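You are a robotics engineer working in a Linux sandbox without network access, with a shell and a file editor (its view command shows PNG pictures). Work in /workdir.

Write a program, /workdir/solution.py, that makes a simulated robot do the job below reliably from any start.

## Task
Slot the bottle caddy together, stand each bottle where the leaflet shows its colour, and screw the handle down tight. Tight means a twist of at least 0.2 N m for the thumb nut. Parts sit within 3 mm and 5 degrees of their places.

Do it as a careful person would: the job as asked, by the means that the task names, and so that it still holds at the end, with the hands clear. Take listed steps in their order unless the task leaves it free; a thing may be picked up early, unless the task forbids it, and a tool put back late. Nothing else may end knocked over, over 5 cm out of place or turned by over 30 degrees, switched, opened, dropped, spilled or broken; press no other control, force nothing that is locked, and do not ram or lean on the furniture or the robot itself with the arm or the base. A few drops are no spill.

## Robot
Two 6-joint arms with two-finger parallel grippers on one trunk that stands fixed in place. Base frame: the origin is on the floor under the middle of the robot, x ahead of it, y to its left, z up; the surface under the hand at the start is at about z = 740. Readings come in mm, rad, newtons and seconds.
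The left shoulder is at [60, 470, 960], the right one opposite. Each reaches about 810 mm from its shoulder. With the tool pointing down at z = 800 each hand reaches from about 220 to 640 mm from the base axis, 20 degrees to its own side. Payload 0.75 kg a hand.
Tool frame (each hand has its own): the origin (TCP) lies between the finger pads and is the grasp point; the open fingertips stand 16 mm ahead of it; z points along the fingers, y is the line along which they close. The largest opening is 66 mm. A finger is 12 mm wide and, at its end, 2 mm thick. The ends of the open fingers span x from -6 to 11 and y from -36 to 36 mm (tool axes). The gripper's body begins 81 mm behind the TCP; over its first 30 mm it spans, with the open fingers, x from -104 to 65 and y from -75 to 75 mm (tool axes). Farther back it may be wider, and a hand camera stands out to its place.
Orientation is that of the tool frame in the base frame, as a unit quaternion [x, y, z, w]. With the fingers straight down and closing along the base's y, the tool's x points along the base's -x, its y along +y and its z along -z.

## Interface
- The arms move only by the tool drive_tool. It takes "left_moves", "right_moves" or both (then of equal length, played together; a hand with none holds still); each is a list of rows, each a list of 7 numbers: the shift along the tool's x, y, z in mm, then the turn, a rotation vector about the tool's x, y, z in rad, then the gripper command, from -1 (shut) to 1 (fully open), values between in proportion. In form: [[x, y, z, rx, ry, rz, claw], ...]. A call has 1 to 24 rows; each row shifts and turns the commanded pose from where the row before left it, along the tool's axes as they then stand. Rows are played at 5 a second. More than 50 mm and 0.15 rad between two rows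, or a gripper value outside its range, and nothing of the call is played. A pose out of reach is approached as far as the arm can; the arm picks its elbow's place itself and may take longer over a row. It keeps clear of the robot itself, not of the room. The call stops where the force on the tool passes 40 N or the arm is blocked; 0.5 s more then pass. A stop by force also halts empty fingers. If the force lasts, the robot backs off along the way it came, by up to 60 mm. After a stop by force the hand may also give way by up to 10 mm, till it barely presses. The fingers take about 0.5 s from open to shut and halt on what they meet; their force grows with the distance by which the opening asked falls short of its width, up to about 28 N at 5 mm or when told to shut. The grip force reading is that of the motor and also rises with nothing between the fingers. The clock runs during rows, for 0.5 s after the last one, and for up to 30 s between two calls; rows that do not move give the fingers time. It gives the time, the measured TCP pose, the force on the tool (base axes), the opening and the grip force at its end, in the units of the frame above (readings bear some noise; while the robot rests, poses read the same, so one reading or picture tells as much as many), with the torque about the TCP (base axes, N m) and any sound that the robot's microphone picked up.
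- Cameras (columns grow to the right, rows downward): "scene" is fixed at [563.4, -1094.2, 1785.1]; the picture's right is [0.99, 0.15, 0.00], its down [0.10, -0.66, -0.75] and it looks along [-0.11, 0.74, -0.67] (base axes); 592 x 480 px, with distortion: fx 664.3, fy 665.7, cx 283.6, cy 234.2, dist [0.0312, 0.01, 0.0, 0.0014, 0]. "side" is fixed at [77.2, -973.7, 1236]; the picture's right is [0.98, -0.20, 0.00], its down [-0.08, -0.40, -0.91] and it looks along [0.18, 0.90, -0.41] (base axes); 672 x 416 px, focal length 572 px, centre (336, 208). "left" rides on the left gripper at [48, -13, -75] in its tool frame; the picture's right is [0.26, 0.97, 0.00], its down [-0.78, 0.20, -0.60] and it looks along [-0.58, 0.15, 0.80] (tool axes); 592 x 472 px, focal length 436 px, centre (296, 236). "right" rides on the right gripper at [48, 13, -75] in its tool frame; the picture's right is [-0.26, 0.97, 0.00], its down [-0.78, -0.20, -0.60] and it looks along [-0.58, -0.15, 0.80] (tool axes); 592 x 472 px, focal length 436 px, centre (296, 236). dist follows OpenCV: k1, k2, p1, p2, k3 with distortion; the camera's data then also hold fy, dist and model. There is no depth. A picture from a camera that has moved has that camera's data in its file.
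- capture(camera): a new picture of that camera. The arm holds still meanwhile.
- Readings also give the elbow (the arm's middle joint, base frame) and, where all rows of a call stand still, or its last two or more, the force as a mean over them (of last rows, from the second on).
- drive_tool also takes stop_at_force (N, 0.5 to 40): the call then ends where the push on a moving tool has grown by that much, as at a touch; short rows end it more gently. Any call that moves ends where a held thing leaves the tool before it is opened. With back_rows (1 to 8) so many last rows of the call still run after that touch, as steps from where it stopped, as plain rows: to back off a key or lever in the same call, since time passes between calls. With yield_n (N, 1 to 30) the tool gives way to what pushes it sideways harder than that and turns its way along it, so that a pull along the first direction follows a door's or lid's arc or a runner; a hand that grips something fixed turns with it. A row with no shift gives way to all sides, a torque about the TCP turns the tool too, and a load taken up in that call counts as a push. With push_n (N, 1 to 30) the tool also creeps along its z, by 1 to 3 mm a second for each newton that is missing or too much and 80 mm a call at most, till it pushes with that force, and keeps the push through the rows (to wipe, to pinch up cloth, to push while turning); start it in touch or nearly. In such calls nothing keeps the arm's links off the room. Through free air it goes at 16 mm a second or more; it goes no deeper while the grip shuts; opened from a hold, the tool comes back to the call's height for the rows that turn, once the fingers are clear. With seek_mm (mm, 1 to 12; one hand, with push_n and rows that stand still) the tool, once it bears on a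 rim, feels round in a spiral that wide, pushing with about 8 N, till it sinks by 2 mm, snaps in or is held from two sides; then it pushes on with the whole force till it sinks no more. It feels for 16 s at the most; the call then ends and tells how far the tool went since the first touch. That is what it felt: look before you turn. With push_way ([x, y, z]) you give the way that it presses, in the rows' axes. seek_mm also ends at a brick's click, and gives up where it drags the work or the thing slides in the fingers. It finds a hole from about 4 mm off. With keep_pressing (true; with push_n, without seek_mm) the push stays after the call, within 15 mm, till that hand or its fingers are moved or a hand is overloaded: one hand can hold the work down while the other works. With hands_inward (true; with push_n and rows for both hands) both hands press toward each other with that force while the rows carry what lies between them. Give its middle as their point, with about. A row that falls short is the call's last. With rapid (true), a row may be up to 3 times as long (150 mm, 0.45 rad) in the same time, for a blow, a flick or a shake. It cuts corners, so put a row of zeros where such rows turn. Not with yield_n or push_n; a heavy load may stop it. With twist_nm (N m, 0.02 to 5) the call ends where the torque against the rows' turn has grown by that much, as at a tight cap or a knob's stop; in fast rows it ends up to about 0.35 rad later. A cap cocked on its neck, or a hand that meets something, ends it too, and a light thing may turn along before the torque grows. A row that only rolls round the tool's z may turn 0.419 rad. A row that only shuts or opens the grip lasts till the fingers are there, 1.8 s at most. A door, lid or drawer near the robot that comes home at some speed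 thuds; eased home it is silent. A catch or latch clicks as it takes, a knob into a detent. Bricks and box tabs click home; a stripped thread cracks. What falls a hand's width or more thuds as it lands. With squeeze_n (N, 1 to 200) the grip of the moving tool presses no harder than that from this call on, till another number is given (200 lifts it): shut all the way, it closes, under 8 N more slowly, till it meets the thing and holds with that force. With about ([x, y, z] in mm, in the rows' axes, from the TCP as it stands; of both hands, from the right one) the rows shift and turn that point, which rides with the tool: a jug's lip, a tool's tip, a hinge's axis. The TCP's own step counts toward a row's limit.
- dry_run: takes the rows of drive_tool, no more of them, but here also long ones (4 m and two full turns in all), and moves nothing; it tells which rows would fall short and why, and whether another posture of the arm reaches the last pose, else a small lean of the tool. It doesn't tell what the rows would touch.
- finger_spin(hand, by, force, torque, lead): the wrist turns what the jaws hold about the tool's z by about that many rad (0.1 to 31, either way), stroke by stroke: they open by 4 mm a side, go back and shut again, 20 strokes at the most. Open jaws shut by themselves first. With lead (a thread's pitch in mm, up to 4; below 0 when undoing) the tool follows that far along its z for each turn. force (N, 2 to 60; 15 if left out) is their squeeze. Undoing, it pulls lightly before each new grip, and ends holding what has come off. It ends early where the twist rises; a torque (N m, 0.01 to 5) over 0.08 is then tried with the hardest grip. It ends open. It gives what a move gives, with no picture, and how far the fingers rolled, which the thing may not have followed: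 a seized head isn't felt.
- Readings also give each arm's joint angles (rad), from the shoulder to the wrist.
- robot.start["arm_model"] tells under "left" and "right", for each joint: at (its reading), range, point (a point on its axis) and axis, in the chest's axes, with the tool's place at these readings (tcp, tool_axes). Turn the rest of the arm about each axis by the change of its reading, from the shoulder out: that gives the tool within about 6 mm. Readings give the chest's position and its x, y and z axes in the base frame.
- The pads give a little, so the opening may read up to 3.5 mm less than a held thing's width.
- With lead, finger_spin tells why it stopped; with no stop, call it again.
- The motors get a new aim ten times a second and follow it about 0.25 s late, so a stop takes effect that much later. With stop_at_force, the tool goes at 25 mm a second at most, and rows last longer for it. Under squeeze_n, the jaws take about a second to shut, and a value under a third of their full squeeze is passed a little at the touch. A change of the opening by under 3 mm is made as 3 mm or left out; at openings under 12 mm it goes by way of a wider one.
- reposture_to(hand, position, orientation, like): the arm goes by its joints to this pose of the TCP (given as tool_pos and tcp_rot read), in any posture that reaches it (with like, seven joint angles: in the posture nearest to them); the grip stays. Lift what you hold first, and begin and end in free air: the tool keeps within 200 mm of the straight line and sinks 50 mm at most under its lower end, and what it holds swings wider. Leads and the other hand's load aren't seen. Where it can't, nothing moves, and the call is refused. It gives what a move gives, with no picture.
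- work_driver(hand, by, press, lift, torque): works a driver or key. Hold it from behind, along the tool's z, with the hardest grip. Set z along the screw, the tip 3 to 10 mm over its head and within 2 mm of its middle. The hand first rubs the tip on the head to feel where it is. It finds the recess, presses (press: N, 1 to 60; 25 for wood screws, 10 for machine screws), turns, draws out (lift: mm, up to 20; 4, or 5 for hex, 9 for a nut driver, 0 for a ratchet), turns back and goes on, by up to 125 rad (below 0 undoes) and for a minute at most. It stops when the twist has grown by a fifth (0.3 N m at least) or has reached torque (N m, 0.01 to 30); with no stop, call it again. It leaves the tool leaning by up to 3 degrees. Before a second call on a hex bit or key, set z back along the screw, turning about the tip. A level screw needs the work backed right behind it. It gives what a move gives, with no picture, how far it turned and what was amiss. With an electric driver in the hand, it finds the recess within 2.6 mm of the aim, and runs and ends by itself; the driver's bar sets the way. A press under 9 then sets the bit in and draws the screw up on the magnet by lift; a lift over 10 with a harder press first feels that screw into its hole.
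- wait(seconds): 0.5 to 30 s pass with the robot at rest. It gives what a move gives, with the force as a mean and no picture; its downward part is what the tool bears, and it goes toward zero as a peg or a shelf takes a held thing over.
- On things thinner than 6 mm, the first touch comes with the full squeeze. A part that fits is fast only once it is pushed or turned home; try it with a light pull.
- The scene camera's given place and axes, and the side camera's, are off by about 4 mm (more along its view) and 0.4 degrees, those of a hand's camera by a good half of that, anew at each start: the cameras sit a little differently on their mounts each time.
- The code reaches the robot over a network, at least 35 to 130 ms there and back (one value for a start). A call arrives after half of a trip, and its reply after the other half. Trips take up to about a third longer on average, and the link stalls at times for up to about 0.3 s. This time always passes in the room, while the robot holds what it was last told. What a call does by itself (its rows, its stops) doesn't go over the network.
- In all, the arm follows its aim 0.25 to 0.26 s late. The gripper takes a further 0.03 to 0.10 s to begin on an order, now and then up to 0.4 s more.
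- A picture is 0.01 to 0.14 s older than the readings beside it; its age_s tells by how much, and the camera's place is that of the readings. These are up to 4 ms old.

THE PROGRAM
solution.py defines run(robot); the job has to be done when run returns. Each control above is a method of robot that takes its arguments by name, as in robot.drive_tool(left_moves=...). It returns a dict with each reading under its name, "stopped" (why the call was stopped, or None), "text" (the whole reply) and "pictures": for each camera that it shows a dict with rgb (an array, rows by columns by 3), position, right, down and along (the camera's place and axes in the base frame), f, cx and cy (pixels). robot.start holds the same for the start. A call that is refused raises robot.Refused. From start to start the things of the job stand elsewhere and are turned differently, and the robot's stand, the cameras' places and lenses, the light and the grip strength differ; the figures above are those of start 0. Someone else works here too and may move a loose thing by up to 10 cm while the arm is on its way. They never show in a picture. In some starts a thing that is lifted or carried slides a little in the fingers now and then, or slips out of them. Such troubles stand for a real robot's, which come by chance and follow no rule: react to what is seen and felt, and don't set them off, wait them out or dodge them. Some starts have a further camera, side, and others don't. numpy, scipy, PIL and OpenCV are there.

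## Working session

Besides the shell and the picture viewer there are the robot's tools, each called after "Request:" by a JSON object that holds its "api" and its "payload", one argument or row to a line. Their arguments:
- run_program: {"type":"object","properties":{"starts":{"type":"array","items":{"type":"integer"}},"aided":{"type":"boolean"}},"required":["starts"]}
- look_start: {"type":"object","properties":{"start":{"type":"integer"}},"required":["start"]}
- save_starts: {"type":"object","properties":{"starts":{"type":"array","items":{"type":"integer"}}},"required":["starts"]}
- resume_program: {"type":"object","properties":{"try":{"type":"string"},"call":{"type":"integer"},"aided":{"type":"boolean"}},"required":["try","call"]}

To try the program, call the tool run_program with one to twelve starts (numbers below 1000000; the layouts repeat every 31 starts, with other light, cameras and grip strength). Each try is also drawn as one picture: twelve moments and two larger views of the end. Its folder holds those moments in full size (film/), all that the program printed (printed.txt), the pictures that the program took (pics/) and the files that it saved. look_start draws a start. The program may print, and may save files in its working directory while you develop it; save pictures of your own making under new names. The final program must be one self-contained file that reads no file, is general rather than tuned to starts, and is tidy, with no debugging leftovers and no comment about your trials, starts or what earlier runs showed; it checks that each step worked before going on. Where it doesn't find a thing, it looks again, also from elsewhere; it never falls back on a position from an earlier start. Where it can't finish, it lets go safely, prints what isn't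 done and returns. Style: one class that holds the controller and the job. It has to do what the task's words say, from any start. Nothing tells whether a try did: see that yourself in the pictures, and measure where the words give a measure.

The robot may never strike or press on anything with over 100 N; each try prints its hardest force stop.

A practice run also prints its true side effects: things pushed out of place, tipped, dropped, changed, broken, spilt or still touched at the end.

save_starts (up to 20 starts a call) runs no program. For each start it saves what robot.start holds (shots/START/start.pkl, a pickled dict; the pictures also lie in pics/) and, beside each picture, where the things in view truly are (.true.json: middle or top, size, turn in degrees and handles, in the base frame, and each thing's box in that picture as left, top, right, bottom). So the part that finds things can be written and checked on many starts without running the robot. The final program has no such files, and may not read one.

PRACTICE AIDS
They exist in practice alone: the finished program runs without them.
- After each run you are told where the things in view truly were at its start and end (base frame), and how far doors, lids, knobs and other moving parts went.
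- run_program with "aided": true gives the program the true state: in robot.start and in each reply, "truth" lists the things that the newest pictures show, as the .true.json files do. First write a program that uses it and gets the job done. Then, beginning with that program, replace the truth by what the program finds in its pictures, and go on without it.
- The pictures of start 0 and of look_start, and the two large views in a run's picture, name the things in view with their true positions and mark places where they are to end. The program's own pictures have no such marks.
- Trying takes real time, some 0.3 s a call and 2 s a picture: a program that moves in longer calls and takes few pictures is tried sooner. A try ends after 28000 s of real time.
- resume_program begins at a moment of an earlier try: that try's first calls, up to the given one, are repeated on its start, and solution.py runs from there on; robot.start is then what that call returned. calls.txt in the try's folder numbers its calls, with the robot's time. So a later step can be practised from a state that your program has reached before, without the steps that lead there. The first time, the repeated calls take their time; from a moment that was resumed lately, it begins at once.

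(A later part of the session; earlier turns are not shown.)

Request:
{"api": "run_program", "payload": {
  "starts": [338,339,340,341,342,343,344,345]
}}

```text
start 338: the program ran to its end; ended at 1097 s after 694 calls; force stops 0; side effects: none; picture: runs/064_start338/film.png
truly, at the start (base frame, mm): caddy frame middle [535.0, 34.0, 834.0], turned 171.0 degrees; side board middle [411.0, 335.0, 779.0], turned -95.0 degrees; side board middle [449.0, 331.0, 779.0], turned -95.0 degrees; middle board middle [487.0, 328.0, 779.0], turned -95.0 degrees; cross board middle [525.0, 325.0, 779.0], turned -95.0 degrees; cross board middle [562.0, 321.0, 779.0], turned -95.0 degrees; bitter stubby bottle middle [228.0, -315.0, 812.0], turned -12.0 degrees; bitter stubby bottle middle [621.0, -213.0, 812.0], turned 37.0 degrees; cider stubby bottle middle [502.0, -177.0, 812.0], turned 24.0 degrees; cider stubby bottle middle [326.0, -84.0, 812.0], turned -95.0 degrees; ginger stubby bottle middle [433.0, -278.0, 812.0], turned 70.0 degrees; ginger stubby bottle middle [318.0, -177.0, 812.0], turned 175.0 degrees; handle bar middle [668.0, 364.0, 747.0], turned 88.0 degrees; thumb nut middle [378.0, 79.0, 747.0], turned 149.0 degrees; thumb nut middle [428.0, -107.0, 747.0], turned -48.0 degrees; board stand middle [487.0, 328.0, 751.0], turned -95.0 degrees
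truly, at the end (base frame, mm): caddy frame middle [326.0, -22.0, 834.0], turned 74.0 degrees; side board middle [391.0, -42.0, 783.0], turned -106.0 degrees; side board middle [260.0, -4.0, 783.0], turned -106.0 degrees; middle board middle [325.0, -23.0, 783.0], turned -106.0 degrees; cross board middle [316.0, -56.0, 783.0], turned 164.0 degrees; cross board middle [335.0, 11.0, 783.0], turned 164.0 degrees; bitter stubby bottle middle [339.0, -96.0, 824.0], turned 48.0 degrees; bitter stubby bottle middle [313.0, 54.0, 824.0], turned 108.0 degrees; cider stubby bottle middle [359.0, -32.0, 824.0], turned 54.0 degrees; cider stubby bottle middle [293.0, -13.0, 824.0], turned -81.0 degrees; ginger stubby bottle middle [376.0, 35.0, 824.0], turned 69.0 degrees; ginger stubby bottle middle [275.0, -78.0, 824.0], turned -80.0 degrees; handle bar middle [686.0, 459.0, 747.0], turned 117.0 degrees; thumb nut middle [560.0, 498.0, 747.0], turned 29.0 degrees; thumb nut middle [454.0, -402.0, 747.0], turned 28.0 degrees; board stand middle [485.0, 328.0, 751.0], turned -95.0 degrees
Trouble: the handle has shifted too far in the fingers
Trouble: the left arm was stopped
Trouble: the left arm was stopped
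Trouble: the left arm was stopped on its way
Trouble: the left arm was stopped
Trouble: the left arm was stopped
Not in place: handle, nut, nut.

start 339: the program ran to its end; ended at 1256 s after 842 calls; force stops 0; side effects: none; picture: runs/064_start339/film.png
truly, at the start (base frame, mm): caddy frame middle [435.0, 27.0, 834.0], turned -84.0 degrees; side board middle [289.0, 304.0, 779.0], turned -80.0 degrees; side board middle [326.0, 310.0, 779.0], turned -80.0 degrees; middle board middle [364.0, 317.0, 779.0], turned -80.0 degrees; cross board middle [401.0, 324.0, 779.0], turned -80.0 degrees; cross board middle [438.0, 330.0, 779.0], turned -80.0 degrees; bitter stubby bottle middle [637.0, -95.0, 812.0], turned 137.0 degrees; bitter stubby bottle middle [556.0, -423.0, 812.0], turned 104.0 degrees; cider stubby bottle middle [425.0, -437.0, 812.0], turned 94.0 degrees; cider stubby bottle middle [320.0, -243.0, 812.0], turned 122.0 degrees; ginger stubby bottle middle [570.0, -198.0, 812.0], turned 168.0 degrees; ginger stubby bottle middle [275.0, -129.0, 812.0], turned -129.0 degrees; handle bar middle [544.0, 213.0, 747.0], turned -86.0 degrees; thumb nut middle [612.0, 35.0, 747.0], turned -173.0 degrees; thumb nut middle [457.0, -284.0, 747.0], turned 45.0 degrees; board stand middle [364.0, 317.0, 751.0], turned -80.0 degrees
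truly, at the end (base frame, mm): caddy frame middle [340.0, -37.0, 834.0], turned -94.0 degrees; side board middle [272.0, -32.0, 783.0], turned -94.0 degrees; side board middle [408.0, -43.0, 783.0], turned -94.0 degrees; middle board middle [341.0, -37.0, 783.0], turned -94.0 degrees; cross board middle [343.0, -4.0, 783.0], turned 176.0 degrees; cross board middle [338.0, -72.0, 783.0], turned -4.0 degrees; bitter stubby bottle middle [312.0, 34.0, 824.0], turned 178.0 degrees; bitter stubby bottle middle [368.0, -108.0, 824.0], turned 175.0 degrees; cider stubby bottle middle [374.0, -41.0, 824.0], turned 119.0 degrees; cider stubby bottle middle [305.0, -34.0, 824.0], turned 148.0 degrees; ginger stubby bottle middle [379.0, 29.0, 824.0], turned -136.0 degrees; ginger stubby bottle middle [302.0, -103.0, 824.0], turned -179.0 degrees; handle bar middle [341.0, -37.0, 912.0], turned -94.0 degrees; thumb nut middle [348.0, 74.0, 927.0], turned 91.0 degrees; thumb nut middle [332.0, -148.0, 927.0], turned 118.0 degrees; board stand middle [365.0, 317.0, 751.0], turned -80.0 degrees
The caddy is assembled, filled and screwed tight.

start 340: the program ran to its end; ended at 1504 s after 853 calls; force stops 0; side effects: hb caddy side b on the floor; picture: runs/064_start340/film.png
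truly, at the start (base frame, mm): caddy frame middle [503.0, -15.0, 834.0], turned 20.0 degrees; side board middle [374.0, 263.0, 779.0], turned -99.0 degrees; side board middle [411.0, 257.0, 779.0], turned -99.0 degrees; middle board middle [449.0, 251.0, 779.0], turned -99.0 degrees; cross board middle [486.0, 245.0, 779.0], turned -99.0 degrees; cross board middle [524.0, 239.0, 779.0], turned -99.0 degrees; bitter stubby bottle middle [405.0, -260.0, 812.0], turned -124.0 degrees; bitter stubby bottle middle [441.0, -376.0, 812.0], turned -31.0 degrees; cider stubby bottle middle [356.0, -555.0, 812.0], turned -167.0 degrees; cider stubby bottle middle [345.0, -409.0, 812.0], turned -20.0 degrees; ginger stubby bottle middle [272.0, -183.0, 812.0], turned 171.0 degrees; ginger stubby bottle middle [569.0, -190.0, 812.0], turned 28.0 degrees; handle bar middle [598.0, 314.0, 747.0], turned 90.0 degrees; thumb nut middle [283.0, -91.0, 747.0], turned -70.0 degrees; thumb nut middle [323.0, 134.0, 747.0], turned -81.0 degrees; board stand middle [449.0, 251.0, 751.0], turned -99.0 degrees
truly, at the end (base frame, mm): caddy frame middle [324.0, -4.0, 834.0], turned 93.0 degrees; side board middle [255.0, -8.0, 783.0], turned -87.0 degrees; side board middle [368.0, 28.0, 3.0], turned 35.0 degrees; middle board middle [323.0, -4.0, 783.0], turned -87.0 degrees; cross board middle [479.0, 217.0, 779.0], turned -99.0 degrees; cross board middle [521.0, 239.0, 779.0], turned -99.0 degrees; bitter stubby bottle middle [476.0, -545.0, 812.0], turned -154.0 degrees; bitter stubby bottle middle [441.0, -376.0, 812.0], turned -31.0 degrees; cider stubby bottle middle [356.0, -555.0, 812.0], turned -167.0 degrees; cider stubby bottle middle [345.0, -409.0, 812.0], turned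 -20.0 degrees; ginger stubby bottle middle [557.0, -326.0, 812.0], turned 143.0 degrees; ginger stubby bottle middle [569.0, -190.0, 812.0], turned 28.0 degrees; handle bar middle [598.0, 314.0, 747.0], turned 90.0 degrees; thumb nut middle [536.0, -447.0, 747.0], turned 155.0 degrees; thumb nut middle [343.0, 457.0, 747.0], turned -52.0 degrees; board stand middle [446.0, 252.0, 751.0], turned -99.0 degrees
Trouble: the side slipped out of the left hand
Trouble: the cross has shifted too far in the fingers
Trouble: the cross has shifted too far in the fingers
Trouble: the cross has shifted too far in the fingers
Trouble: the cross has shifted too far in the fingers
Trouble: the cross slipped out of the left hand
Not in place: cross, cross, cider, cider, bitter, bitter, ginger, ginger, handle, nut, nut.

start 341: the program ran to its end; ended at 1827 s after 1094 calls; force stops 0; side effects: none; picture: runs/064_start341/film.png
truly, at the start (base frame, mm): caddy frame middle [486.0, 36.0, 834.0], turned -19.0 degrees; side board middle [370.0, 377.0, 779.0], turned -132.0 degrees; side board middle [399.0, 351.0, 779.0], turned -132.0 degrees; middle board middle [427.0, 325.0, 779.0], turned -132.0 degrees; cross board middle [455.0, 300.0, 779.0], turned -132.0 degrees; cross board middle [483.0, 274.0, 779.0], turned -132.0 degrees; bitter stubby bottle middle [228.0, -113.0, 812.0], turned 144.0 degrees; bitter stubby bottle middle [408.0, -333.0, 812.0], turned 175.0 degrees; cider stubby bottle middle [286.0, -319.0, 812.0], turned 32.0 degrees; cider stubby bottle middle [302.0, -194.0, 812.0], turned 152.0 degrees; ginger stubby bottle middle [467.0, -221.0, 812.0], turned 164.0 degrees; ginger stubby bottle middle [271.0, -482.0, 812.0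], turned 110.0 degrees; handle bar middle [570.0, 298.0, 747.0], turned -104.0 degrees; thumb nut middle [411.0, -115.0, 747.0], turned 161.0 degrees; thumb nut middle [259.0, 108.0, 747.0], turned 87.0 degrees; board stand middle [427.0, 325.0, 751.0], turned -132.0 degrees
truly, at the end (base frame, mm): caddy frame middle [346.0, -61.0, 834.0], turned -67.0 degrees; side board middle [409.0, -35.0, 783.0], turned 113.0 degrees; side board middle [283.0, -88.0, 783.0], turned 113.0 degrees; middle board middle [346.0, -62.0, 783.0], turned 113.0 degrees; cross board middle [359.0, -92.0, 783.0], turned -157.0 degrees; cross board middle [333.0, -31.0, 783.0], turned -157.0 degrees; bitter stubby bottle middle [288.0, -11.0, 824.0], turned 77.0 degrees; bitter stubby bottle middle [403.0, -110.0, 824.0], turned -101.0 degrees; cider stubby bottle middle [314.0, -75.0, 824.0], turned 81.0 degrees; cider stubby bottle middle [378.0, -46.0, 824.0], turned -169.0 degrees; ginger stubby bottle middle [350.0, 16.0, 824.0], turned -113.0 degrees; ginger stubby bottle middle [340.0, -137.0, 824.0], turned 88.0 degrees; handle bar middle [345.0, -61.0, 912.0], turned -67.0 degrees; thumb nut middle [389.0, -163.0, 927.0], turned 78.0 degrees; thumb nut middle [302.0, 41.0, 927.0], turned -3.0 degrees; board stand middle [425.0, 326.0, 751.0], turned -132.0 degrees
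Trouble: the cider slipped out of the right hand
Trouble: the cider slipped out of the right hand
Trouble: the cider slipped out of the right hand
The caddy is assembled, filled and screwed tight.

start 342: the program ran to its end; ended at 1269 s after 777 calls; force stops 0; side effects: none; picture: runs/064_start342/film.png
truly, at the start (base frame, mm): caddy frame middle [442.0, 146.0, 834.0], turned -90.0 degrees; side board middle [292.0, 410.0, 779.0], turned -92.0 degrees; side board middle [330.0, 408.0, 779.0], turned -92.0 degrees; middle board middle [368.0, 407.0, 779.0], turned -92.0 degrees; cross board middle [406.0, 406.0, 779.0], turned -92.0 degrees; cross board middle [444.0, 405.0, 779.0], turned -92.0 degrees; bitter stubby bottle middle [448.0, -134.0, 812.0], turned 160.0 degrees; bitter stubby bottle middle [558.0, -200.0, 812.0], turned 99.0 degrees; cider stubby bottle middle [322.0, -235.0, 812.0], turned -107.0 degrees; cider stubby bottle middle [508.0, -352.0, 812.0], turned -96.0 degrees; ginger stubby bottle middle [358.0, -145.0, 812.0], turned 90.0 degrees; ginger stubby bottle middle [329.0, -363.0, 812.0], turned -166.0 degrees; handle bar middle [562.0, 393.0, 747.0], turned -84.0 degrees; thumb nut middle [602.0, 194.0, 747.0], turned -56.0 degrees; thumb nut middle [276.0, 94.0, 747.0], turned 23.0 degrees; board stand middle [368.0, 407.0, 751.0], turned -92.0 degrees
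truly, at the end (base frame, mm): caddy frame middle [336.0, -58.0, 834.0], turned -92.0 degrees; side board middle [268.0, -56.0, 783.0], turned -92.0 degrees; side board middle [404.0, -61.0, 783.0], turned -92.0 degrees; middle board middle [337.0, -59.0, 783.0], turned -92.0 degrees; cross board middle [338.0, -25.0, 783.0], turned 178.0 degrees; cross board middle [335.0, -93.0, 783.0], turned -2.0 degrees; bitter stubby bottle middle [368.0, -127.0, 824.0], turned -126.0 degrees; bitter stubby bottle middle [305.0, 12.0, 824.0], turned -171.0 degrees; cider stubby bottle middle [303.0, -58.0, 824.0], turned -92.0 degrees; cider stubby bottle middle [370.0, -59.0, 824.0], turned -54.0 degrees; ginger stubby bottle middle [301.0, -126.0, 824.0], turned 44.0 degrees; ginger stubby bottle middle [372.0, 9.0, 824.0], turned -107.0 degrees; handle bar middle [337.0, -58.0, 912.0], turned -92.0 degrees; thumb nut middle [333.0, -169.0, 927.0], turned -175.0 degrees; thumb nut middle [340.0, 53.0, 927.0], turned -76.0 degrees; board stand middle [367.0, 408.0, 751.0], turned -92.0 degrees
The caddy is assembled, filled and screwed tight.

start 343: the program ran to its end; ended at 1540 s after 945 calls; force stops 0; side effects: none; picture: runs/064_start343/film.png
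truly, at the start (base frame, mm): caddy frame middle [479.0, 170.0, 834.0], turned -59.0 degrees; side board middle [286.0, 471.0, 779.0], turned -81.0 degrees; side board middle [323.0, 477.0, 779.0], turned -81.0 degrees; middle board middle [361.0, 483.0, 779.0], turned -81.0 degrees; cross board middle [398.0, 489.0, 779.0], turned -81.0 degrees; cross board middle [436.0, 495.0, 779.0], turned -81.0 degrees; bitter stubby bottle middle [277.0, -155.0, 812.0], turned -8.0 degrees; bitter stubby bottle middle [395.0, -239.0, 812.0], turned -18.0 degrees; cider stubby bottle middle [607.0, -273.0, 812.0], turned -109.0 degrees; cider stubby bottle middle [310.0, -7.0, 812.0], turned 5.0 degrees; ginger stubby bottle middle [505.0, -194.0, 812.0], turned 7.0 degrees; ginger stubby bottle middle [590.0, -32.0, 812.0], turned 40.0 degrees; handle bar middle [503.0, 506.0, 747.0], turned -92.0 degrees; thumb nut middle [234.0, 403.0, 747.0], turned 140.0 degrees; thumb nut middle [415.0, -143.0, 747.0], turned -121.0 degrees; board stand middle [361.0, 483.0, 751.0], turned -81.0 degrees
truly, at the end (base frame, mm): caddy frame middle [332.0, -50.0, 834.0], turned -97.0 degrees; side board middle [265.0, -43.0, 783.0], turned -97.0 degrees; side board middle [400.0, -58.0, 783.0], turned -97.0 degrees; middle board middle [332.0, -50.0, 783.0], turned -97.0 degrees; cross board middle [328.0, -84.0, 783.0], turned -7.0 degrees; cross board middle [336.0, -16.0, 783.0], turned -7.0 degrees; bitter stubby bottle middle [306.0, 23.0, 824.0], turned 78.0 degrees; bitter stubby bottle middle [359.0, -122.0, 824.0], turned 50.0 degrees; cider stubby bottle middle [300.0, -47.0, 824.0], turned -115.0 degrees; cider stubby bottle middle [365.0, -54.0, 824.0], turned 42.0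 degrees; ginger stubby bottle middle [373.0, 14.0, 824.0], turned 61.0 degrees; ginger stubby bottle middle [292.0, -113.0, 824.0], turned -10.0 degrees; handle bar middle [333.0, -50.0, 912.0], turned -97.0 degrees; thumb nut middle [345.0, 60.0, 927.0], turned 39.0 degrees; thumb nut middle [319.0, -160.0, 927.0], turned -149.0 degrees; board stand middle [357.0, 482.0, 751.0], turned -80.0 degrees
The caddy is assembled, filled and screwed tight.

start 344: the program ran to its end; ended at 1883 s after 1132 calls; force stops 0; side effects: none; picture: runs/064_start344/film.png
truly, at the start (base frame, mm): caddy frame middle [485.0, 244.0, 834.0], turned 103.0 degrees; side board middle [246.0, 462.0, 779.0], turned -77.0 degrees; side board middle [283.0, 471.0, 779.0], turned -77.0 degrees; middle board middle [320.0, 480.0, 779.0], turned -77.0 degrees; cross board middle [357.0, 489.0, 779.0], turned -77.0 degrees; cross board middle [394.0, 497.0, 779.0], turned -77.0 degrees; bitter stubby bottle middle [570.0, -296.0, 812.0], turned -128.0 degrees; bitter stubby bottle middle [389.0, -74.0, 812.0], turned -106.0 degrees; cider stubby bottle middle [465.0, -192.0, 812.0], turned -141.0 degrees; cider stubby bottle middle [301.0, 205.0, 812.0], turned 164.0 degrees; ginger stubby bottle middle [338.0, 117.0, 812.0], turned -139.0 degrees; ginger stubby bottle middle [539.0, -3.0, 812.0], turned 98.0 degrees; handle bar middle [468.0, 580.0, 747.0], turned -62.0 degrees; thumb nut middle [590.0, 112.0, 747.0], turned -98.0 degrees; thumb nut middle [317.0, -66.0, 747.0], turned -162.0 degrees; board stand middle [320.0, 480.0, 751.0], turned -77.0 degrees
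truly, at the end (base frame, mm): caddy frame middle [382.0, 4.0, 834.0], turned 101.0 degrees; side board middle [315.0, -9.0, 783.0], turned 101.0 degrees; side board middle [449.0, 17.0, 783.0], turned -79.0 degrees; middle board middle [382.0, 4.0, 783.0], turned -79.0 degrees; cross board middle [389.0, -30.0, 783.0], turned 11.0 degrees; cross board middle [375.0, 38.0, 783.0], turned 11.0 degrees; bitter stubby bottle middle [429.0, -56.0, 824.0], turned -58.0 degrees; bitter stubby bottle middle [336.0, 65.0, 824.0], turned -70.0 degrees; cider stubby bottle middle [416.0, 9.0, 824.0], turned -147.0 degrees; cider stubby bottle middle [349.0, -3.0, 824.0], turned 109.0 degrees; ginger stubby bottle middle [402.0, 76.0, 824.0], turned 171.0 degrees; ginger stubby bottle middle [361.0, -69.0, 824.0], turned 63.0 degrees; handle bar middle [383.0, 4.0, 912.0], turned -79.0 degrees; thumb nut middle [361.0, 113.0, 927.0], turned 171.0 degrees; thumb nut middle [403.0, -105.0, 927.0], turned -99.0 degrees; board stand middle [319.0, 480.0, 751.0], turned -76.0 degrees
Trouble: the left arm can't bring the cider to its place
Trouble: the left arm can't bring the cider to its place
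Trouble: the left arm can't bring the ginger to its place
Trouble: the cider slipped out of the left hand
The caddy is assembled, filled and screwed tight.

start 345: the program ran to its end; ended at 1553 s after 1052 calls; force stops 0; side effects: none; picture: runs/064_start345/film.png
truly, at the start (base frame, mm): caddy frame middle [441.0, 127.0, 834.0], turned -101.0 degrees; side board middle [227.0, 393.0, 779.0], turned -104.0 degrees; side board middle [264.0, 384.0, 779.0], turned -104.0 degrees; middle board middle [301.0, 374.0, 779.0], turned -104.0 degrees; cross board middle [338.0, 365.0, 779.0], turned -104.0 degrees; cross board middle [375.0, 356.0, 779.0], turned -104.0 degrees; bitter stubby bottle middle [367.0, -205.0, 812.0], turned 100.0 degrees; bitter stubby bottle middle [478.0, -244.0, 812.0], turned -34.0 degrees; cider stubby bottle middle [549.0, -341.0, 812.0], turned 87.0 degrees; cider stubby bottle middle [642.0, -108.0, 812.0], turned -162.0 degrees; ginger stubby bottle middle [495.0, -94.0, 812.0], turned 154.0 degrees; ginger stubby bottle middle [320.0, -96.0, 812.0], turned 140.0 degrees; handle bar middle [460.0, 425.0, 747.0], turned 103.0 degrees; thumb nut middle [236.0, 83.0, 747.0], turned 137.0 degrees; thumb nut middle [306.0, -211.0, 747.0], turned -15.0 degrees; board stand middle [301.0, 374.0, 751.0], turned -104.0 degrees
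truly, at the end (base frame, mm): caddy frame middle [342.0, -32.0, 834.0], turned -102.0 degrees; side board middle [275.0, -19.0, 783.0], turned -102.0 degrees; side board middle [408.0, -47.0, 783.0], turned -102.0 degrees; middle board middle [341.0, -33.0, 783.0], turned -102.0 degrees; cross board middle [348.0, 0.0, 783.0], turned 168.0 degrees; cross board middle [334.0, -66.0, 783.0], turned -12.0 degrees; bitter stubby bottle middle [322.0, 42.0, 824.0], turned 179.0 degrees; bitter stubby bottle middle [360.0, -105.0, 824.0], turned 28.0 degrees; cider stubby bottle middle [374.0, -39.0, 824.0], turned 133.0 degrees; cider stubby bottle middle [309.0, -26.0, 824.0], turned 172.0 degrees; ginger stubby bottle middle [390.0, 27.0, 824.0], turned -159.0 degrees; ginger stubby bottle middle [295.0, -91.0, 824.0], turned 83.0 degrees; handle bar middle [342.0, -33.0, 912.0], turned 78.0 degrees; thumb nut middle [365.0, 76.0, 927.0], turned 178.0 degrees; thumb nut middle [319.0, -141.0, 927.0], turned 58.0 degrees; board stand middle [298.0, 375.0, 751.0], turned -104.0 degrees
Trouble: the frame is not where it was
The caddy is assembled, filled and screwed tight.
```

```bash
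cd /workdir && ls runs/064_start338 runs/064_start340 && ls runs/064_start338/pics | wc -l && cat runs/064_start338/printed.txt && tail -n 130 runs/064_start338/calls.txt | cut -c1-220; ls /tmp/*.py; wc -l src/*
```

```text
runs/064_start338:
calls.txt
film
film.png
pics
printed.txt
solution.py

runs/064_start340:
calls.txt
film
film.png
pics
printed.txt
solution.py
626
Trouble: the handle has shifted too far in the fingers
Trouble: the left arm was stopped
Trouble: the left arm was stopped
Trouble: the left arm was stopped on its way
Trouble: the left arm was stopped
Trouble: the left arm was stopped
Not in place: handle, nut, nut.
565 911.4 s capture
566 911.7 s capture
567 914.0 s drive_tool
568 914.1 s capture
569 914.5 s capture
570 916.5 s drive_tool
571 916.6 s capture
572 917.0 s capture
573 918.8 s drive_tool
574 918.9 s capture
575 919.4 s capture
576 921.7 s drive_tool
577 923.7 s drive_tool
578 923.8 s capture
579 924.3 s capture
580 929.4 s drive_tool
581 932.9 s drive_tool
582 933.0 s capture
583 935.5 s drive_tool
584 936.8 s drive_tool
585 938.8 s drive_tool
586 938.9 s capture
587 944.9 s drive_tool
588 948.4 s drive_tool
589 951.2 s drive_tool
590 953.4 s drive_tool
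591 956.7 s drive_tool
592 956.8 s capture
593 957.5 s capture
594 961.6 s drive_tool
595 961.7 s capture
596 962.3 s capture
597 965.3 s drive_tool
598 965.4 s capture
599 965.9 s capture
600 968.5 s drive_tool
601 968.6 s capture
602 969.4 s capture
603 971.7 s drive_tool
604 971.8 s capture
605 972.5 s capture
606 974.7 s drive_tool
607 974.8 s capture
608 975.5 s capture
609 977.3 s drive_tool
610 979.3 s drive_tool
611 979.5 s capture
612 979.9 s capture
613 982.8 s drive_tool
614 986.1 s drive_tool
615 987.1 s drive_tool
616 989.5 s drive_tool
617 993.6 s drive_tool
618 993.7 s capture
619 995.8 s drive_tool
620 995.9 s capture
621 998.3 s drive_tool
622 1000.0 s drive_tool
623 1002.1 s drive_tool
624 1002.2 s capture
625 1006.3 s drive_tool
626 1010.1 s drive_tool
627 1011.3 s drive_tool
628 1015.3 s drive_tool
629 1015.4 s capture
630 1016.1 s capture
631 1018.8 s drive_tool
632 1018.9 s capture
633 1019.6 s capture
634 1022.6 s drive_tool
635 1022.7 s capture
636 1023.4 s capture
637 1025.6 s drive_tool
638 1025.7 s capture
639 1026.3 s capture
640 1028.5 s drive_tool
641 1028.6 s capture
642 1029.2 s capture
643 1031.4 s drive_tool
644 1031.7 s capture
645 1032.4 s capture
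646 1034.6 s drive_tool
647 1034.7 s capture
648 1035.5 s capture
649 1038.3 s drive_tool
650 1038.4 s capture
651 1039.0 s capture
652 1041.3 s drive_tool
653 1041.4 s capture
654 1042.2 s capture
655 1045.0 s drive_tool
656 1045.1 s capture
657 1045.9 s capture
658 1048.1 s drive_tool
659 1048.2 s capture
660 1049.1 s capture
661 1051.9 s drive_tool
662 1052.0 s capture
663 1052.7 s capture
664 1054.9 s drive_tool
665 1055.0 s capture
666 1055.8 s capture
667 1058.7 s drive_tool
668 1058.8 s capture
669 1059.5 s capture
670 1061.9 s drive_tool
671 1065.3 s drive_tool
672 1068.1 s drive_tool
673 1072.6 s drive_tool
674 1073.6 s drive_tool
675 1074.4 s reposture_to
676 1075.5 s drive_tool
677 1076.5 s drive_tool
678 1077.3 s drive_tool
679 1078.2 s reposture_to
680 1079.2 s drive_tool
681 1080.1 s drive_tool
682 1080.9 s reposture_to
683 1082.0 s drive_tool
684 1082.8 s drive_tool
685 1083.7 s reposture_to
686 1084.7 s drive_tool
687 1085.8 s drive_tool
688 1086.8 s drive_tool
689 1087.6 s reposture_to
690 1088.5 s drive_tool
691 1089.3 s reposture_to
692 1090.5 s drive_tool
693 1092.6 s drive_tool
694 1096.6 s drive_tool
/tmp/a.py
/tmp/b.py
/tmp/before.py
/tmp/c.py
/tmp/core.py
/tmp/e.py
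/tmp/go.py
/tmp/h.py
/tmp/k.py
/tmp/m.py
/tmp/p.py
/tmp/s.py
/tmp/sh.py
/tmp/t.py
/tmp/t2.py
/tmp/unused.py
/tmp/v.py
/tmp/v2.py
   171 src/a_geometry.py
   253 src/b_shapes.py
   334 src/c_vision.py
   442 src/d_filter.py
   286 src/e_looking.py
   221 src/f_motion.py
   338 src/g_choosing.py
   526 src/h_job.py
  2571 total
```

View /workdir/runs/064_start338/film.png

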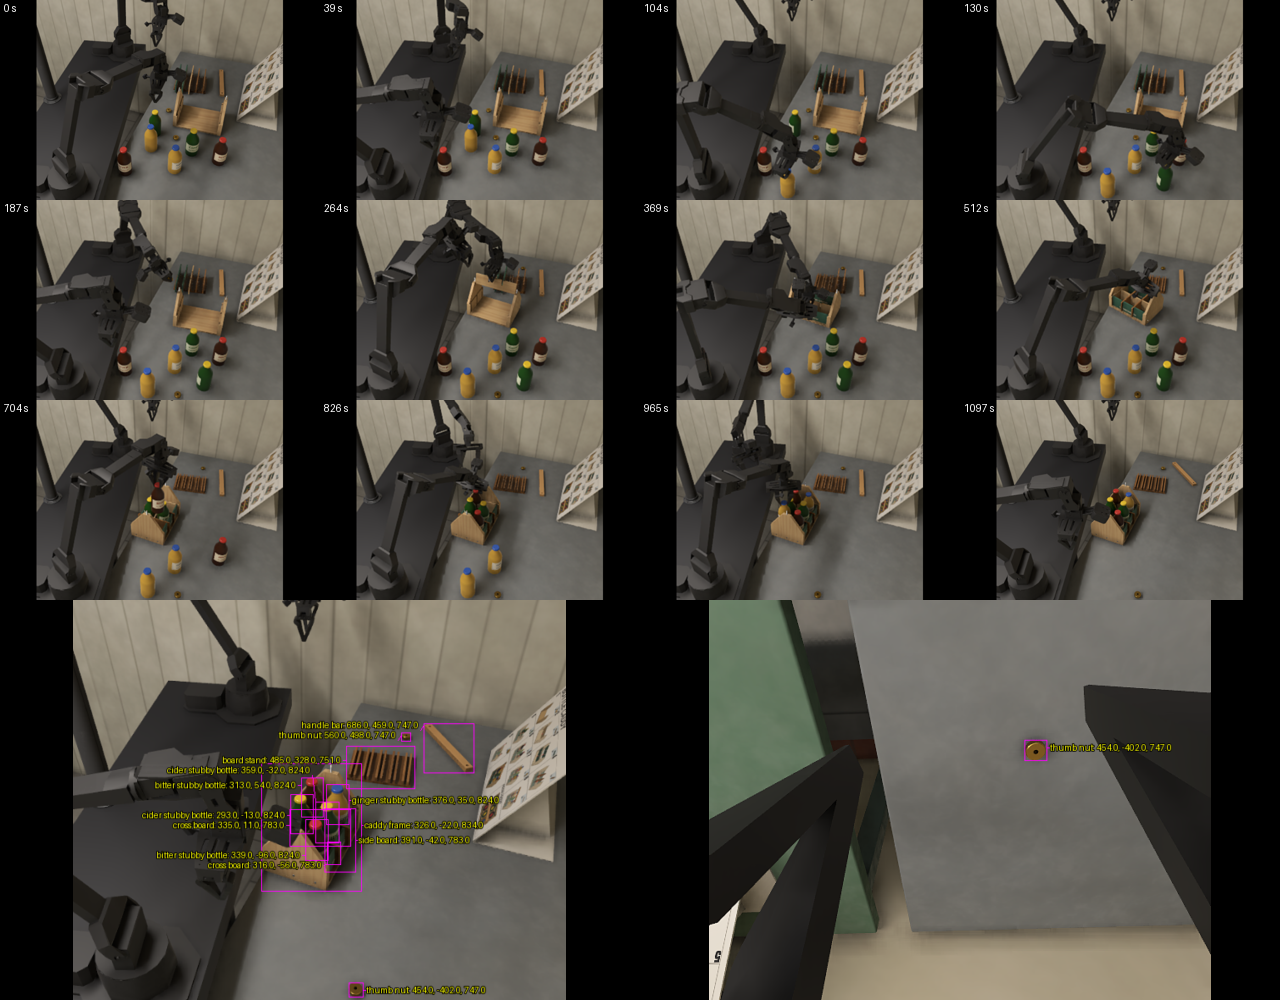

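View /workdir/runs/064_start340/film.png

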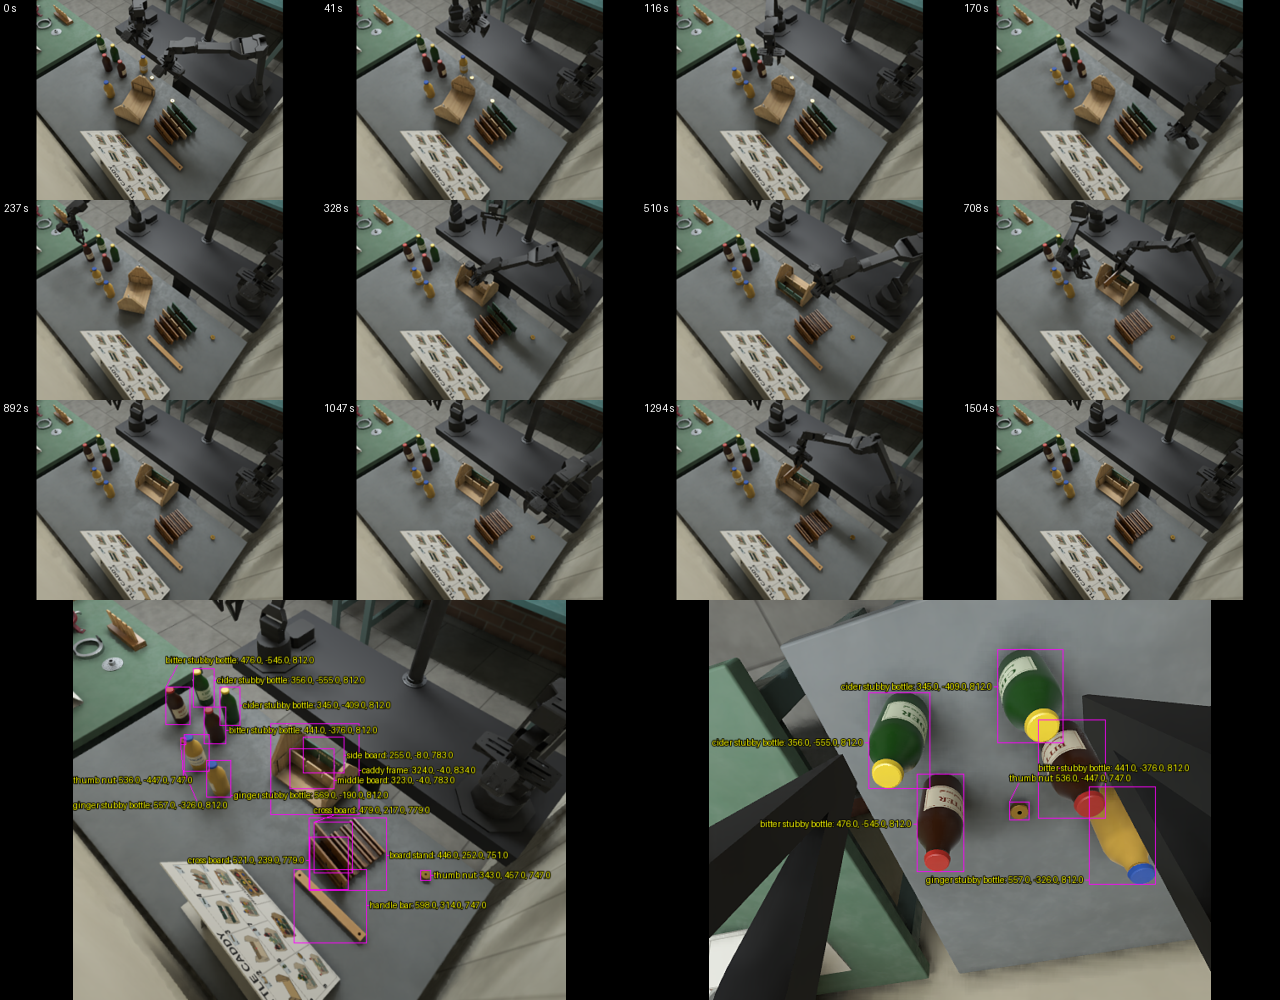

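```bash
cd /workdir && cat src/f_motion.py
```

```text
    # ------------------------------------------------------------ moving

    def drive(self, hand, aims, turn=0.147, **options):
        """Plays commanded poses as rows, and tells whether all of them were played."""
        arm, rows = self.arms[hand], []
        for aim in aims:
            step = step_between(arm.aim, aim)
            for left in range(int(max(norm(step[:3]) / 49, norm(step[3:]) / turn)) + 1, 0, -1):
                step = step_between(arm.aim, aim) / left
                step = np.r_[step[:3].round(1), step[3:].round(4)]
                arm.aim = arm.aim @ step_pose(step)
                rows.append([*step.tolist(), arm.claw])
        for first in range(0, len(rows), 24):
            self.reading = self.robot.drive_tool(**{f"{hand}_moves": rows[first:first + 24]}, **options)
            if self.reading["stopped"] or "out of reach" in self.reading["text"]:
                self.synchronise(hand)
                self.check_load(hand)
                return False
        return True

    def load(self, hand):
        return HANDLING[self.arms[hand].held.kind].weight if self.arms[hand].held else 0.0

    def presses(self, hand):
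        return norm(self.reading[f"{hand}_contact_force"]) > 10

    def synchronise(self, hand):
        """Makes the commanded pose known where it is in doubt, by sending the arm to where it is."""
        arm, q = self.arms[hand], self.joints(hand)
        aim = forward(shoulder(hand), q - arm.lag + lead(q, 0, load=self.load(hand)))
        arm.aim, arm.goal, arm.way, arm.synced = forward(shoulder(hand), q), q, np.zeros(6), False
        with suppress(self.robot.Refused):
            self.reading = self.robot.reposture_to(
                hand=hand, position=aim[:3, 3].tolist(), like=list(self.reading[f"{hand}_joint angles"]),
                orientation=Rotation.from_matrix(aim[:3, :3]).as_quat().tolist())
            arm.aim, arm.synced = aim, True

    def follow(self, hand, path, push=None, **options):
        """Leads an arm along true joint angles, allowing for sag and friction, and tells whether it got there.

        With push, the force that the tool is to exert, the move is taken to be in contact.
        """
        arm, aims = self.arms[hand], []
        arm.came_from = self.joints(hand)
        for q in path:
            q = q - self.error(hand, q)
            arm.way, arm.goal = np.clip(arm.way + (q - arm.goal) / 0.003, -1, 1), q
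            ahead = lead(q, arm.way, np.zeros(3) if push is None else push, self.load(hand))
            aims.append(forward(shoulder(hand), q + ahead + arm.way * arm.stick - arm.lag))
        done = self.drive(hand, aims + aims[-1:], **options)
        if done and push is None:
            if (arm.held or self.presses(hand)) and norm((forward(arm.root, path[-1]) - self.tool(hand))[:3, 3]) > 15:
                self.synchronise(hand)
                return False
            self.trim(hand)
        return done

    def trim(self, hand):
        """Learns the sag and the friction of the joints that were being pulled along when an arm came to rest."""
        arm, q = self.arms[hand], self.joints(hand)
        pulled = (np.abs(arm.way) > 0.9) & (((q - arm.came_from) * arm.way > 0.003) | ((arm.goal - q) * arm.way > 0))
        change = (q - arm.goal) * pulled * (0.45 if np.abs(q - arm.came_from).max() < 0.4 else 0.2)
        change *= not self.presses(hand)
        arm.lag = np.clip(arm.lag + 0.6 * change, -0.04, 0.04)
        arm.stick = np.clip(arm.stick - 0.4 * change * arm.way, -0.008, 0.012)
        arm.goal = q

    def move(self, hand, targets, step=15.0, push=None, **options):
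        """Takes the tool along straight lines to a pose or through several, by about step in each row."""
        arm = self.arms[hand]
        poses = [self.tool(hand, arm.goal), *np.reshape(targets, (-1, 4, 4))]
        marks = np.cumsum([0, *(stride(*pair) + 1e-6 for pair in zip(poses, poses[1:]))])
        parts = np.interp(eased(marks[-1] / step) * marks[-1], marks, range(len(poses))).clip(0, len(poses) - 1.000001)
        path = [blend(*poses[int(part):int(part) + 2], part % 1) for part in parts]
        return self.follow(hand, [inverse(arm.root, tool) for tool in path], push, **options)

    def roll(self, hand, angle, step=0.4, **options):
        """Turns the last joint alone to an angle, by about step in each row, and tells whether it got there."""
        arm = self.arms[hand]
        aims = [arm.aim @ pose(yaw=part * (angle - arm.goal[5])) for part in eased(abs(angle - arm.goal[5]) / step)]
        done = self.drive(hand, aims, 0.41, **options)
        if done:
            arm.goal = np.r_[self.joints(hand)[:5], angle]
        return done

    def set_claw(self, hand, width):
        arm, claw = self.arms[hand], 2 * width / OPENING - 1
        if arm.claw != claw:
            arm.claw = claw
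            self.drive(hand, [arm.aim] * 2)

    def obstacles(self, but=()):
        return [(shape_of("room"), np.eye(4), -5),
                *((thing.shape, self.where(thing), 0) for thing in self.known() if thing not in but)]

    def laden(self, hand, q, width=None):
        """The parts of an arm beyond the elbow at true joint angles, with its load, or empty at some width."""
        arm = self.arms[hand]
        parts = arm_parts(hand, arm.root, q, width or self.width(hand))[1:]
        return [*parts, (arm.held.shape, parts[-1][1] @ arm.held.local)] if arm.held and not width else parts

    def room(self, hand, q, obstacles, enough, width=None):
        """The clearance, up to enough, of a laden arm. The robot keeps clear of its body by the angles as read."""
        as_read = arm_parts(hand, shoulder(hand), q - self.arms[hand].offset, width or self.width(hand))[1:]
        from_body = clearance(as_read, [(shape_of("room"), np.eye(4), 5)], enough)
        return clearance(self.laden(hand, q, width), obstacles, from_body)

    def waypoints(self, hand, start, goal):
        """Postures above the direct way and nearer to the shoulder, through which a route may lead."""
        arm, nodes = self.arms[hand], []
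        for part in (0, 0.33, 0.67, 1):
            tool = forward(arm.root, start + part * (goal - start))
            if arm.held and arm.held.kind in BOTTLES:
                tool[:3, :3] = (pose(yaw=heading(tool @ arm.held.local)) @ inv(arm.held.local))[:3, :3]
            inward = unit((arm.root - tool)[:2, 3])
            for rise, back in product((0, 45, 100, 170, 260), (0, 40, 100, 190)):
                nodes.append(inverse(arm.root, pose(*back * inward, rise) @ tool))
        return [q for q in nodes if slack(q) > 0.03]

    def route(self, hand, goal, berth):
        """Postures between which straight moves of the joints lead to the goal, clear of all things.

        Away from its ends the route keeps the given berth, and it never dips much below them.
        """
        arm = self.arms[hand]
        start = self.true_joints(hand, arm.goal)
        lowest = min(carry(at, shape.corners)[:, 2].min() for q in (start, goal) for shape, at in self.laden(hand, q))
        obstacles = [(shape_of("table"), np.eye(4), np.clip(lowest - TABLE - 60, 0, 230)),
                     *self.obstacles([arm.held]), *((shape, at, 18) for shape, at in self.parts(OTHER[hand]))]
        ends = [(forward(arm.root, q)[:3, 3], self.room(hand, q, obstacles, 30)) for q in (start, goal)]
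        bottle = arm.held and arm.held.kind in BOTTLES
        slant = bottle and max(tilt(forward(arm.root, q) @ arm.held.local) for q in (start, goal)) + 12 * DEG
        far = max(arm.reach, *(outreach(arm.root, forward(arm.root, q)) for q in (start, goal))) + 5

        def clear(q):
            tool = forward(arm.root, q)
            if bottle and (tilt(tool @ arm.held.local) > slant or outreach(arm.root, tool) > far):
                return False
            need = min(berth, *(gap - 3 + (berth / 70) ** 2 * norm(tool[:3, 3] - place) for place, gap in ends))
            return self.room(hand, q, obstacles, need + 1) > need

        def passable(first, second):
            count = int(self.span(hand, first, second) / 14) + 2
            return all(clear(first + (second - first) * k / count) for k in self.rng.permutation(count - 1) + 1)
        if ends[1][1] < 0 or slack(goal) < -0.05:
            return None
        if passable(start, goal):
            return [start, goal]
        nodes = [start, goal, *filter(clear, self.waypoints(hand, start, goal))]
        costs = np.array([[norm((first - second) * [5, 5, 4, 2, 2, 1]) + 1 for first in nodes] for second in nodes])
        checked = set()
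        while len(checked) < 1500:
            before, path = dijkstra(costs, indices=1, return_predecessors=True)[1], [0]
            while path[-1] not in (1, -9999):
                path.append(before[path[-1]])
            if path[-1] != 1:
                break
            for edge in set(zip(path, path[1:])) - checked:
                checked.add(edge)
                if not passable(nodes[edge[0]], nodes[edge[1]]):
                    costs[edge] = costs[edge[::-1]] = np.inf
                    break
            else:
                return [nodes[index] for index in path]
        return None

    def span(self, hand, first, second):
        """About how far the hand goes between two postures, its turn included."""
        tools = [forward(self.arms[hand].root, first + part * (second - first)) for part in (0, 0.5, 1)]
        return stride(*tools[:2]) + stride(*tools[1:])

    def try_travel(self, hand, target):
        """Takes the tool to a pose through free air, and tells whether there is a way."""
        arm = self.arms[hand]
        if not arm.synced:
            self.synchronise(hand)
        goal = inverse(arm.root, target)
        path = self.route(hand, goal, 22) or self.route(hand, goal, 10) or []
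        for first, second in zip(path, path[1:]):
            arm.way_out = None
            parts = eased(self.span(hand, first, second) / (18 if self.load(hand) > 1 else 28 if arm.held else 42))
            if not self.follow(hand, [first + part * (second - first) for part in parts]):
                raise RuntimeError(f"the {hand} arm was stopped on its way")
        return bool(path)

    def travel(self, hand, target):
        if not self.try_travel(hand, target):
            raise RuntimeError(f"the {hand} arm finds no clear way")

    def rest(self, hand):
        target = pose(250, 450 * SIDE[hand], 1100) @ pointing(0)
        if not self.arms[hand].held and norm(step_between(self.tool(hand), target) * IN_MM) > 40:
            self.try_travel(hand, target)

    def vantages(self, hand, sights, beside=(), distances=(240, 320, 400), leans=(-20, 0, 20, 40)):
        """Tool poses from which a camera learns most about things at given poses, the best first."""
        arm, view, options = self.arms[hand], self.blank_view(hand, None), []
        view.parts += beside
        obstacles = [(shape_of("table"), np.eye(4), 20), *self.obstacles(),
                     *((shape, at, 18) for shape, at in view.parts)]
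        sights = [(thing.shape, at, self.scenery(view, [thing])) for thing, at in sights]
        target = carry(sights[0][1], sights[0][0].middle)
        for yaw, lean, away in product(range(0, 360, 15), leans, distances):
            tool = pointing(yaw * DEG, lean * DEG)
            eye = tool @ arm.eye
            tool[:3, 3] = target - away * (eye[:3, 2] - 0.15 * eye[:3, 1]) - eye[:3, 3]
            q, back = inverse(arm.root, tool), inv(tool @ arm.eye)
            if slack(q) > 0.15 and self.room(hand, q, obstacles, 30) >= 30:
                doubt = 0.1 * awkwardness(q)
                for shape, at, scenery in sights:
                    blockers = [(other, back @ place, margin) for other, place, margin in scenery]
                    gain = in_picture(view, *edge_samples(view, shape, back @ at, blockers), back @ at)[2] / IN_MM
                    doubt += np.trace(inv(0.03 * gain.T @ gain + np.eye(6) / 9))
                options.append((doubt, tool))
        return [tool for _, tool in sorted(options, key=lambda option: option[0])]

    def face(self, hand, sights, **options):
        """Takes a free hand to where it sees some things well, and tells whether there is such a place."""
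        self.set_claw(hand, OPENING)
        return any(self.try_travel(hand, tool) for tool in self.vantages(hand, sights, **options)[:4])
```

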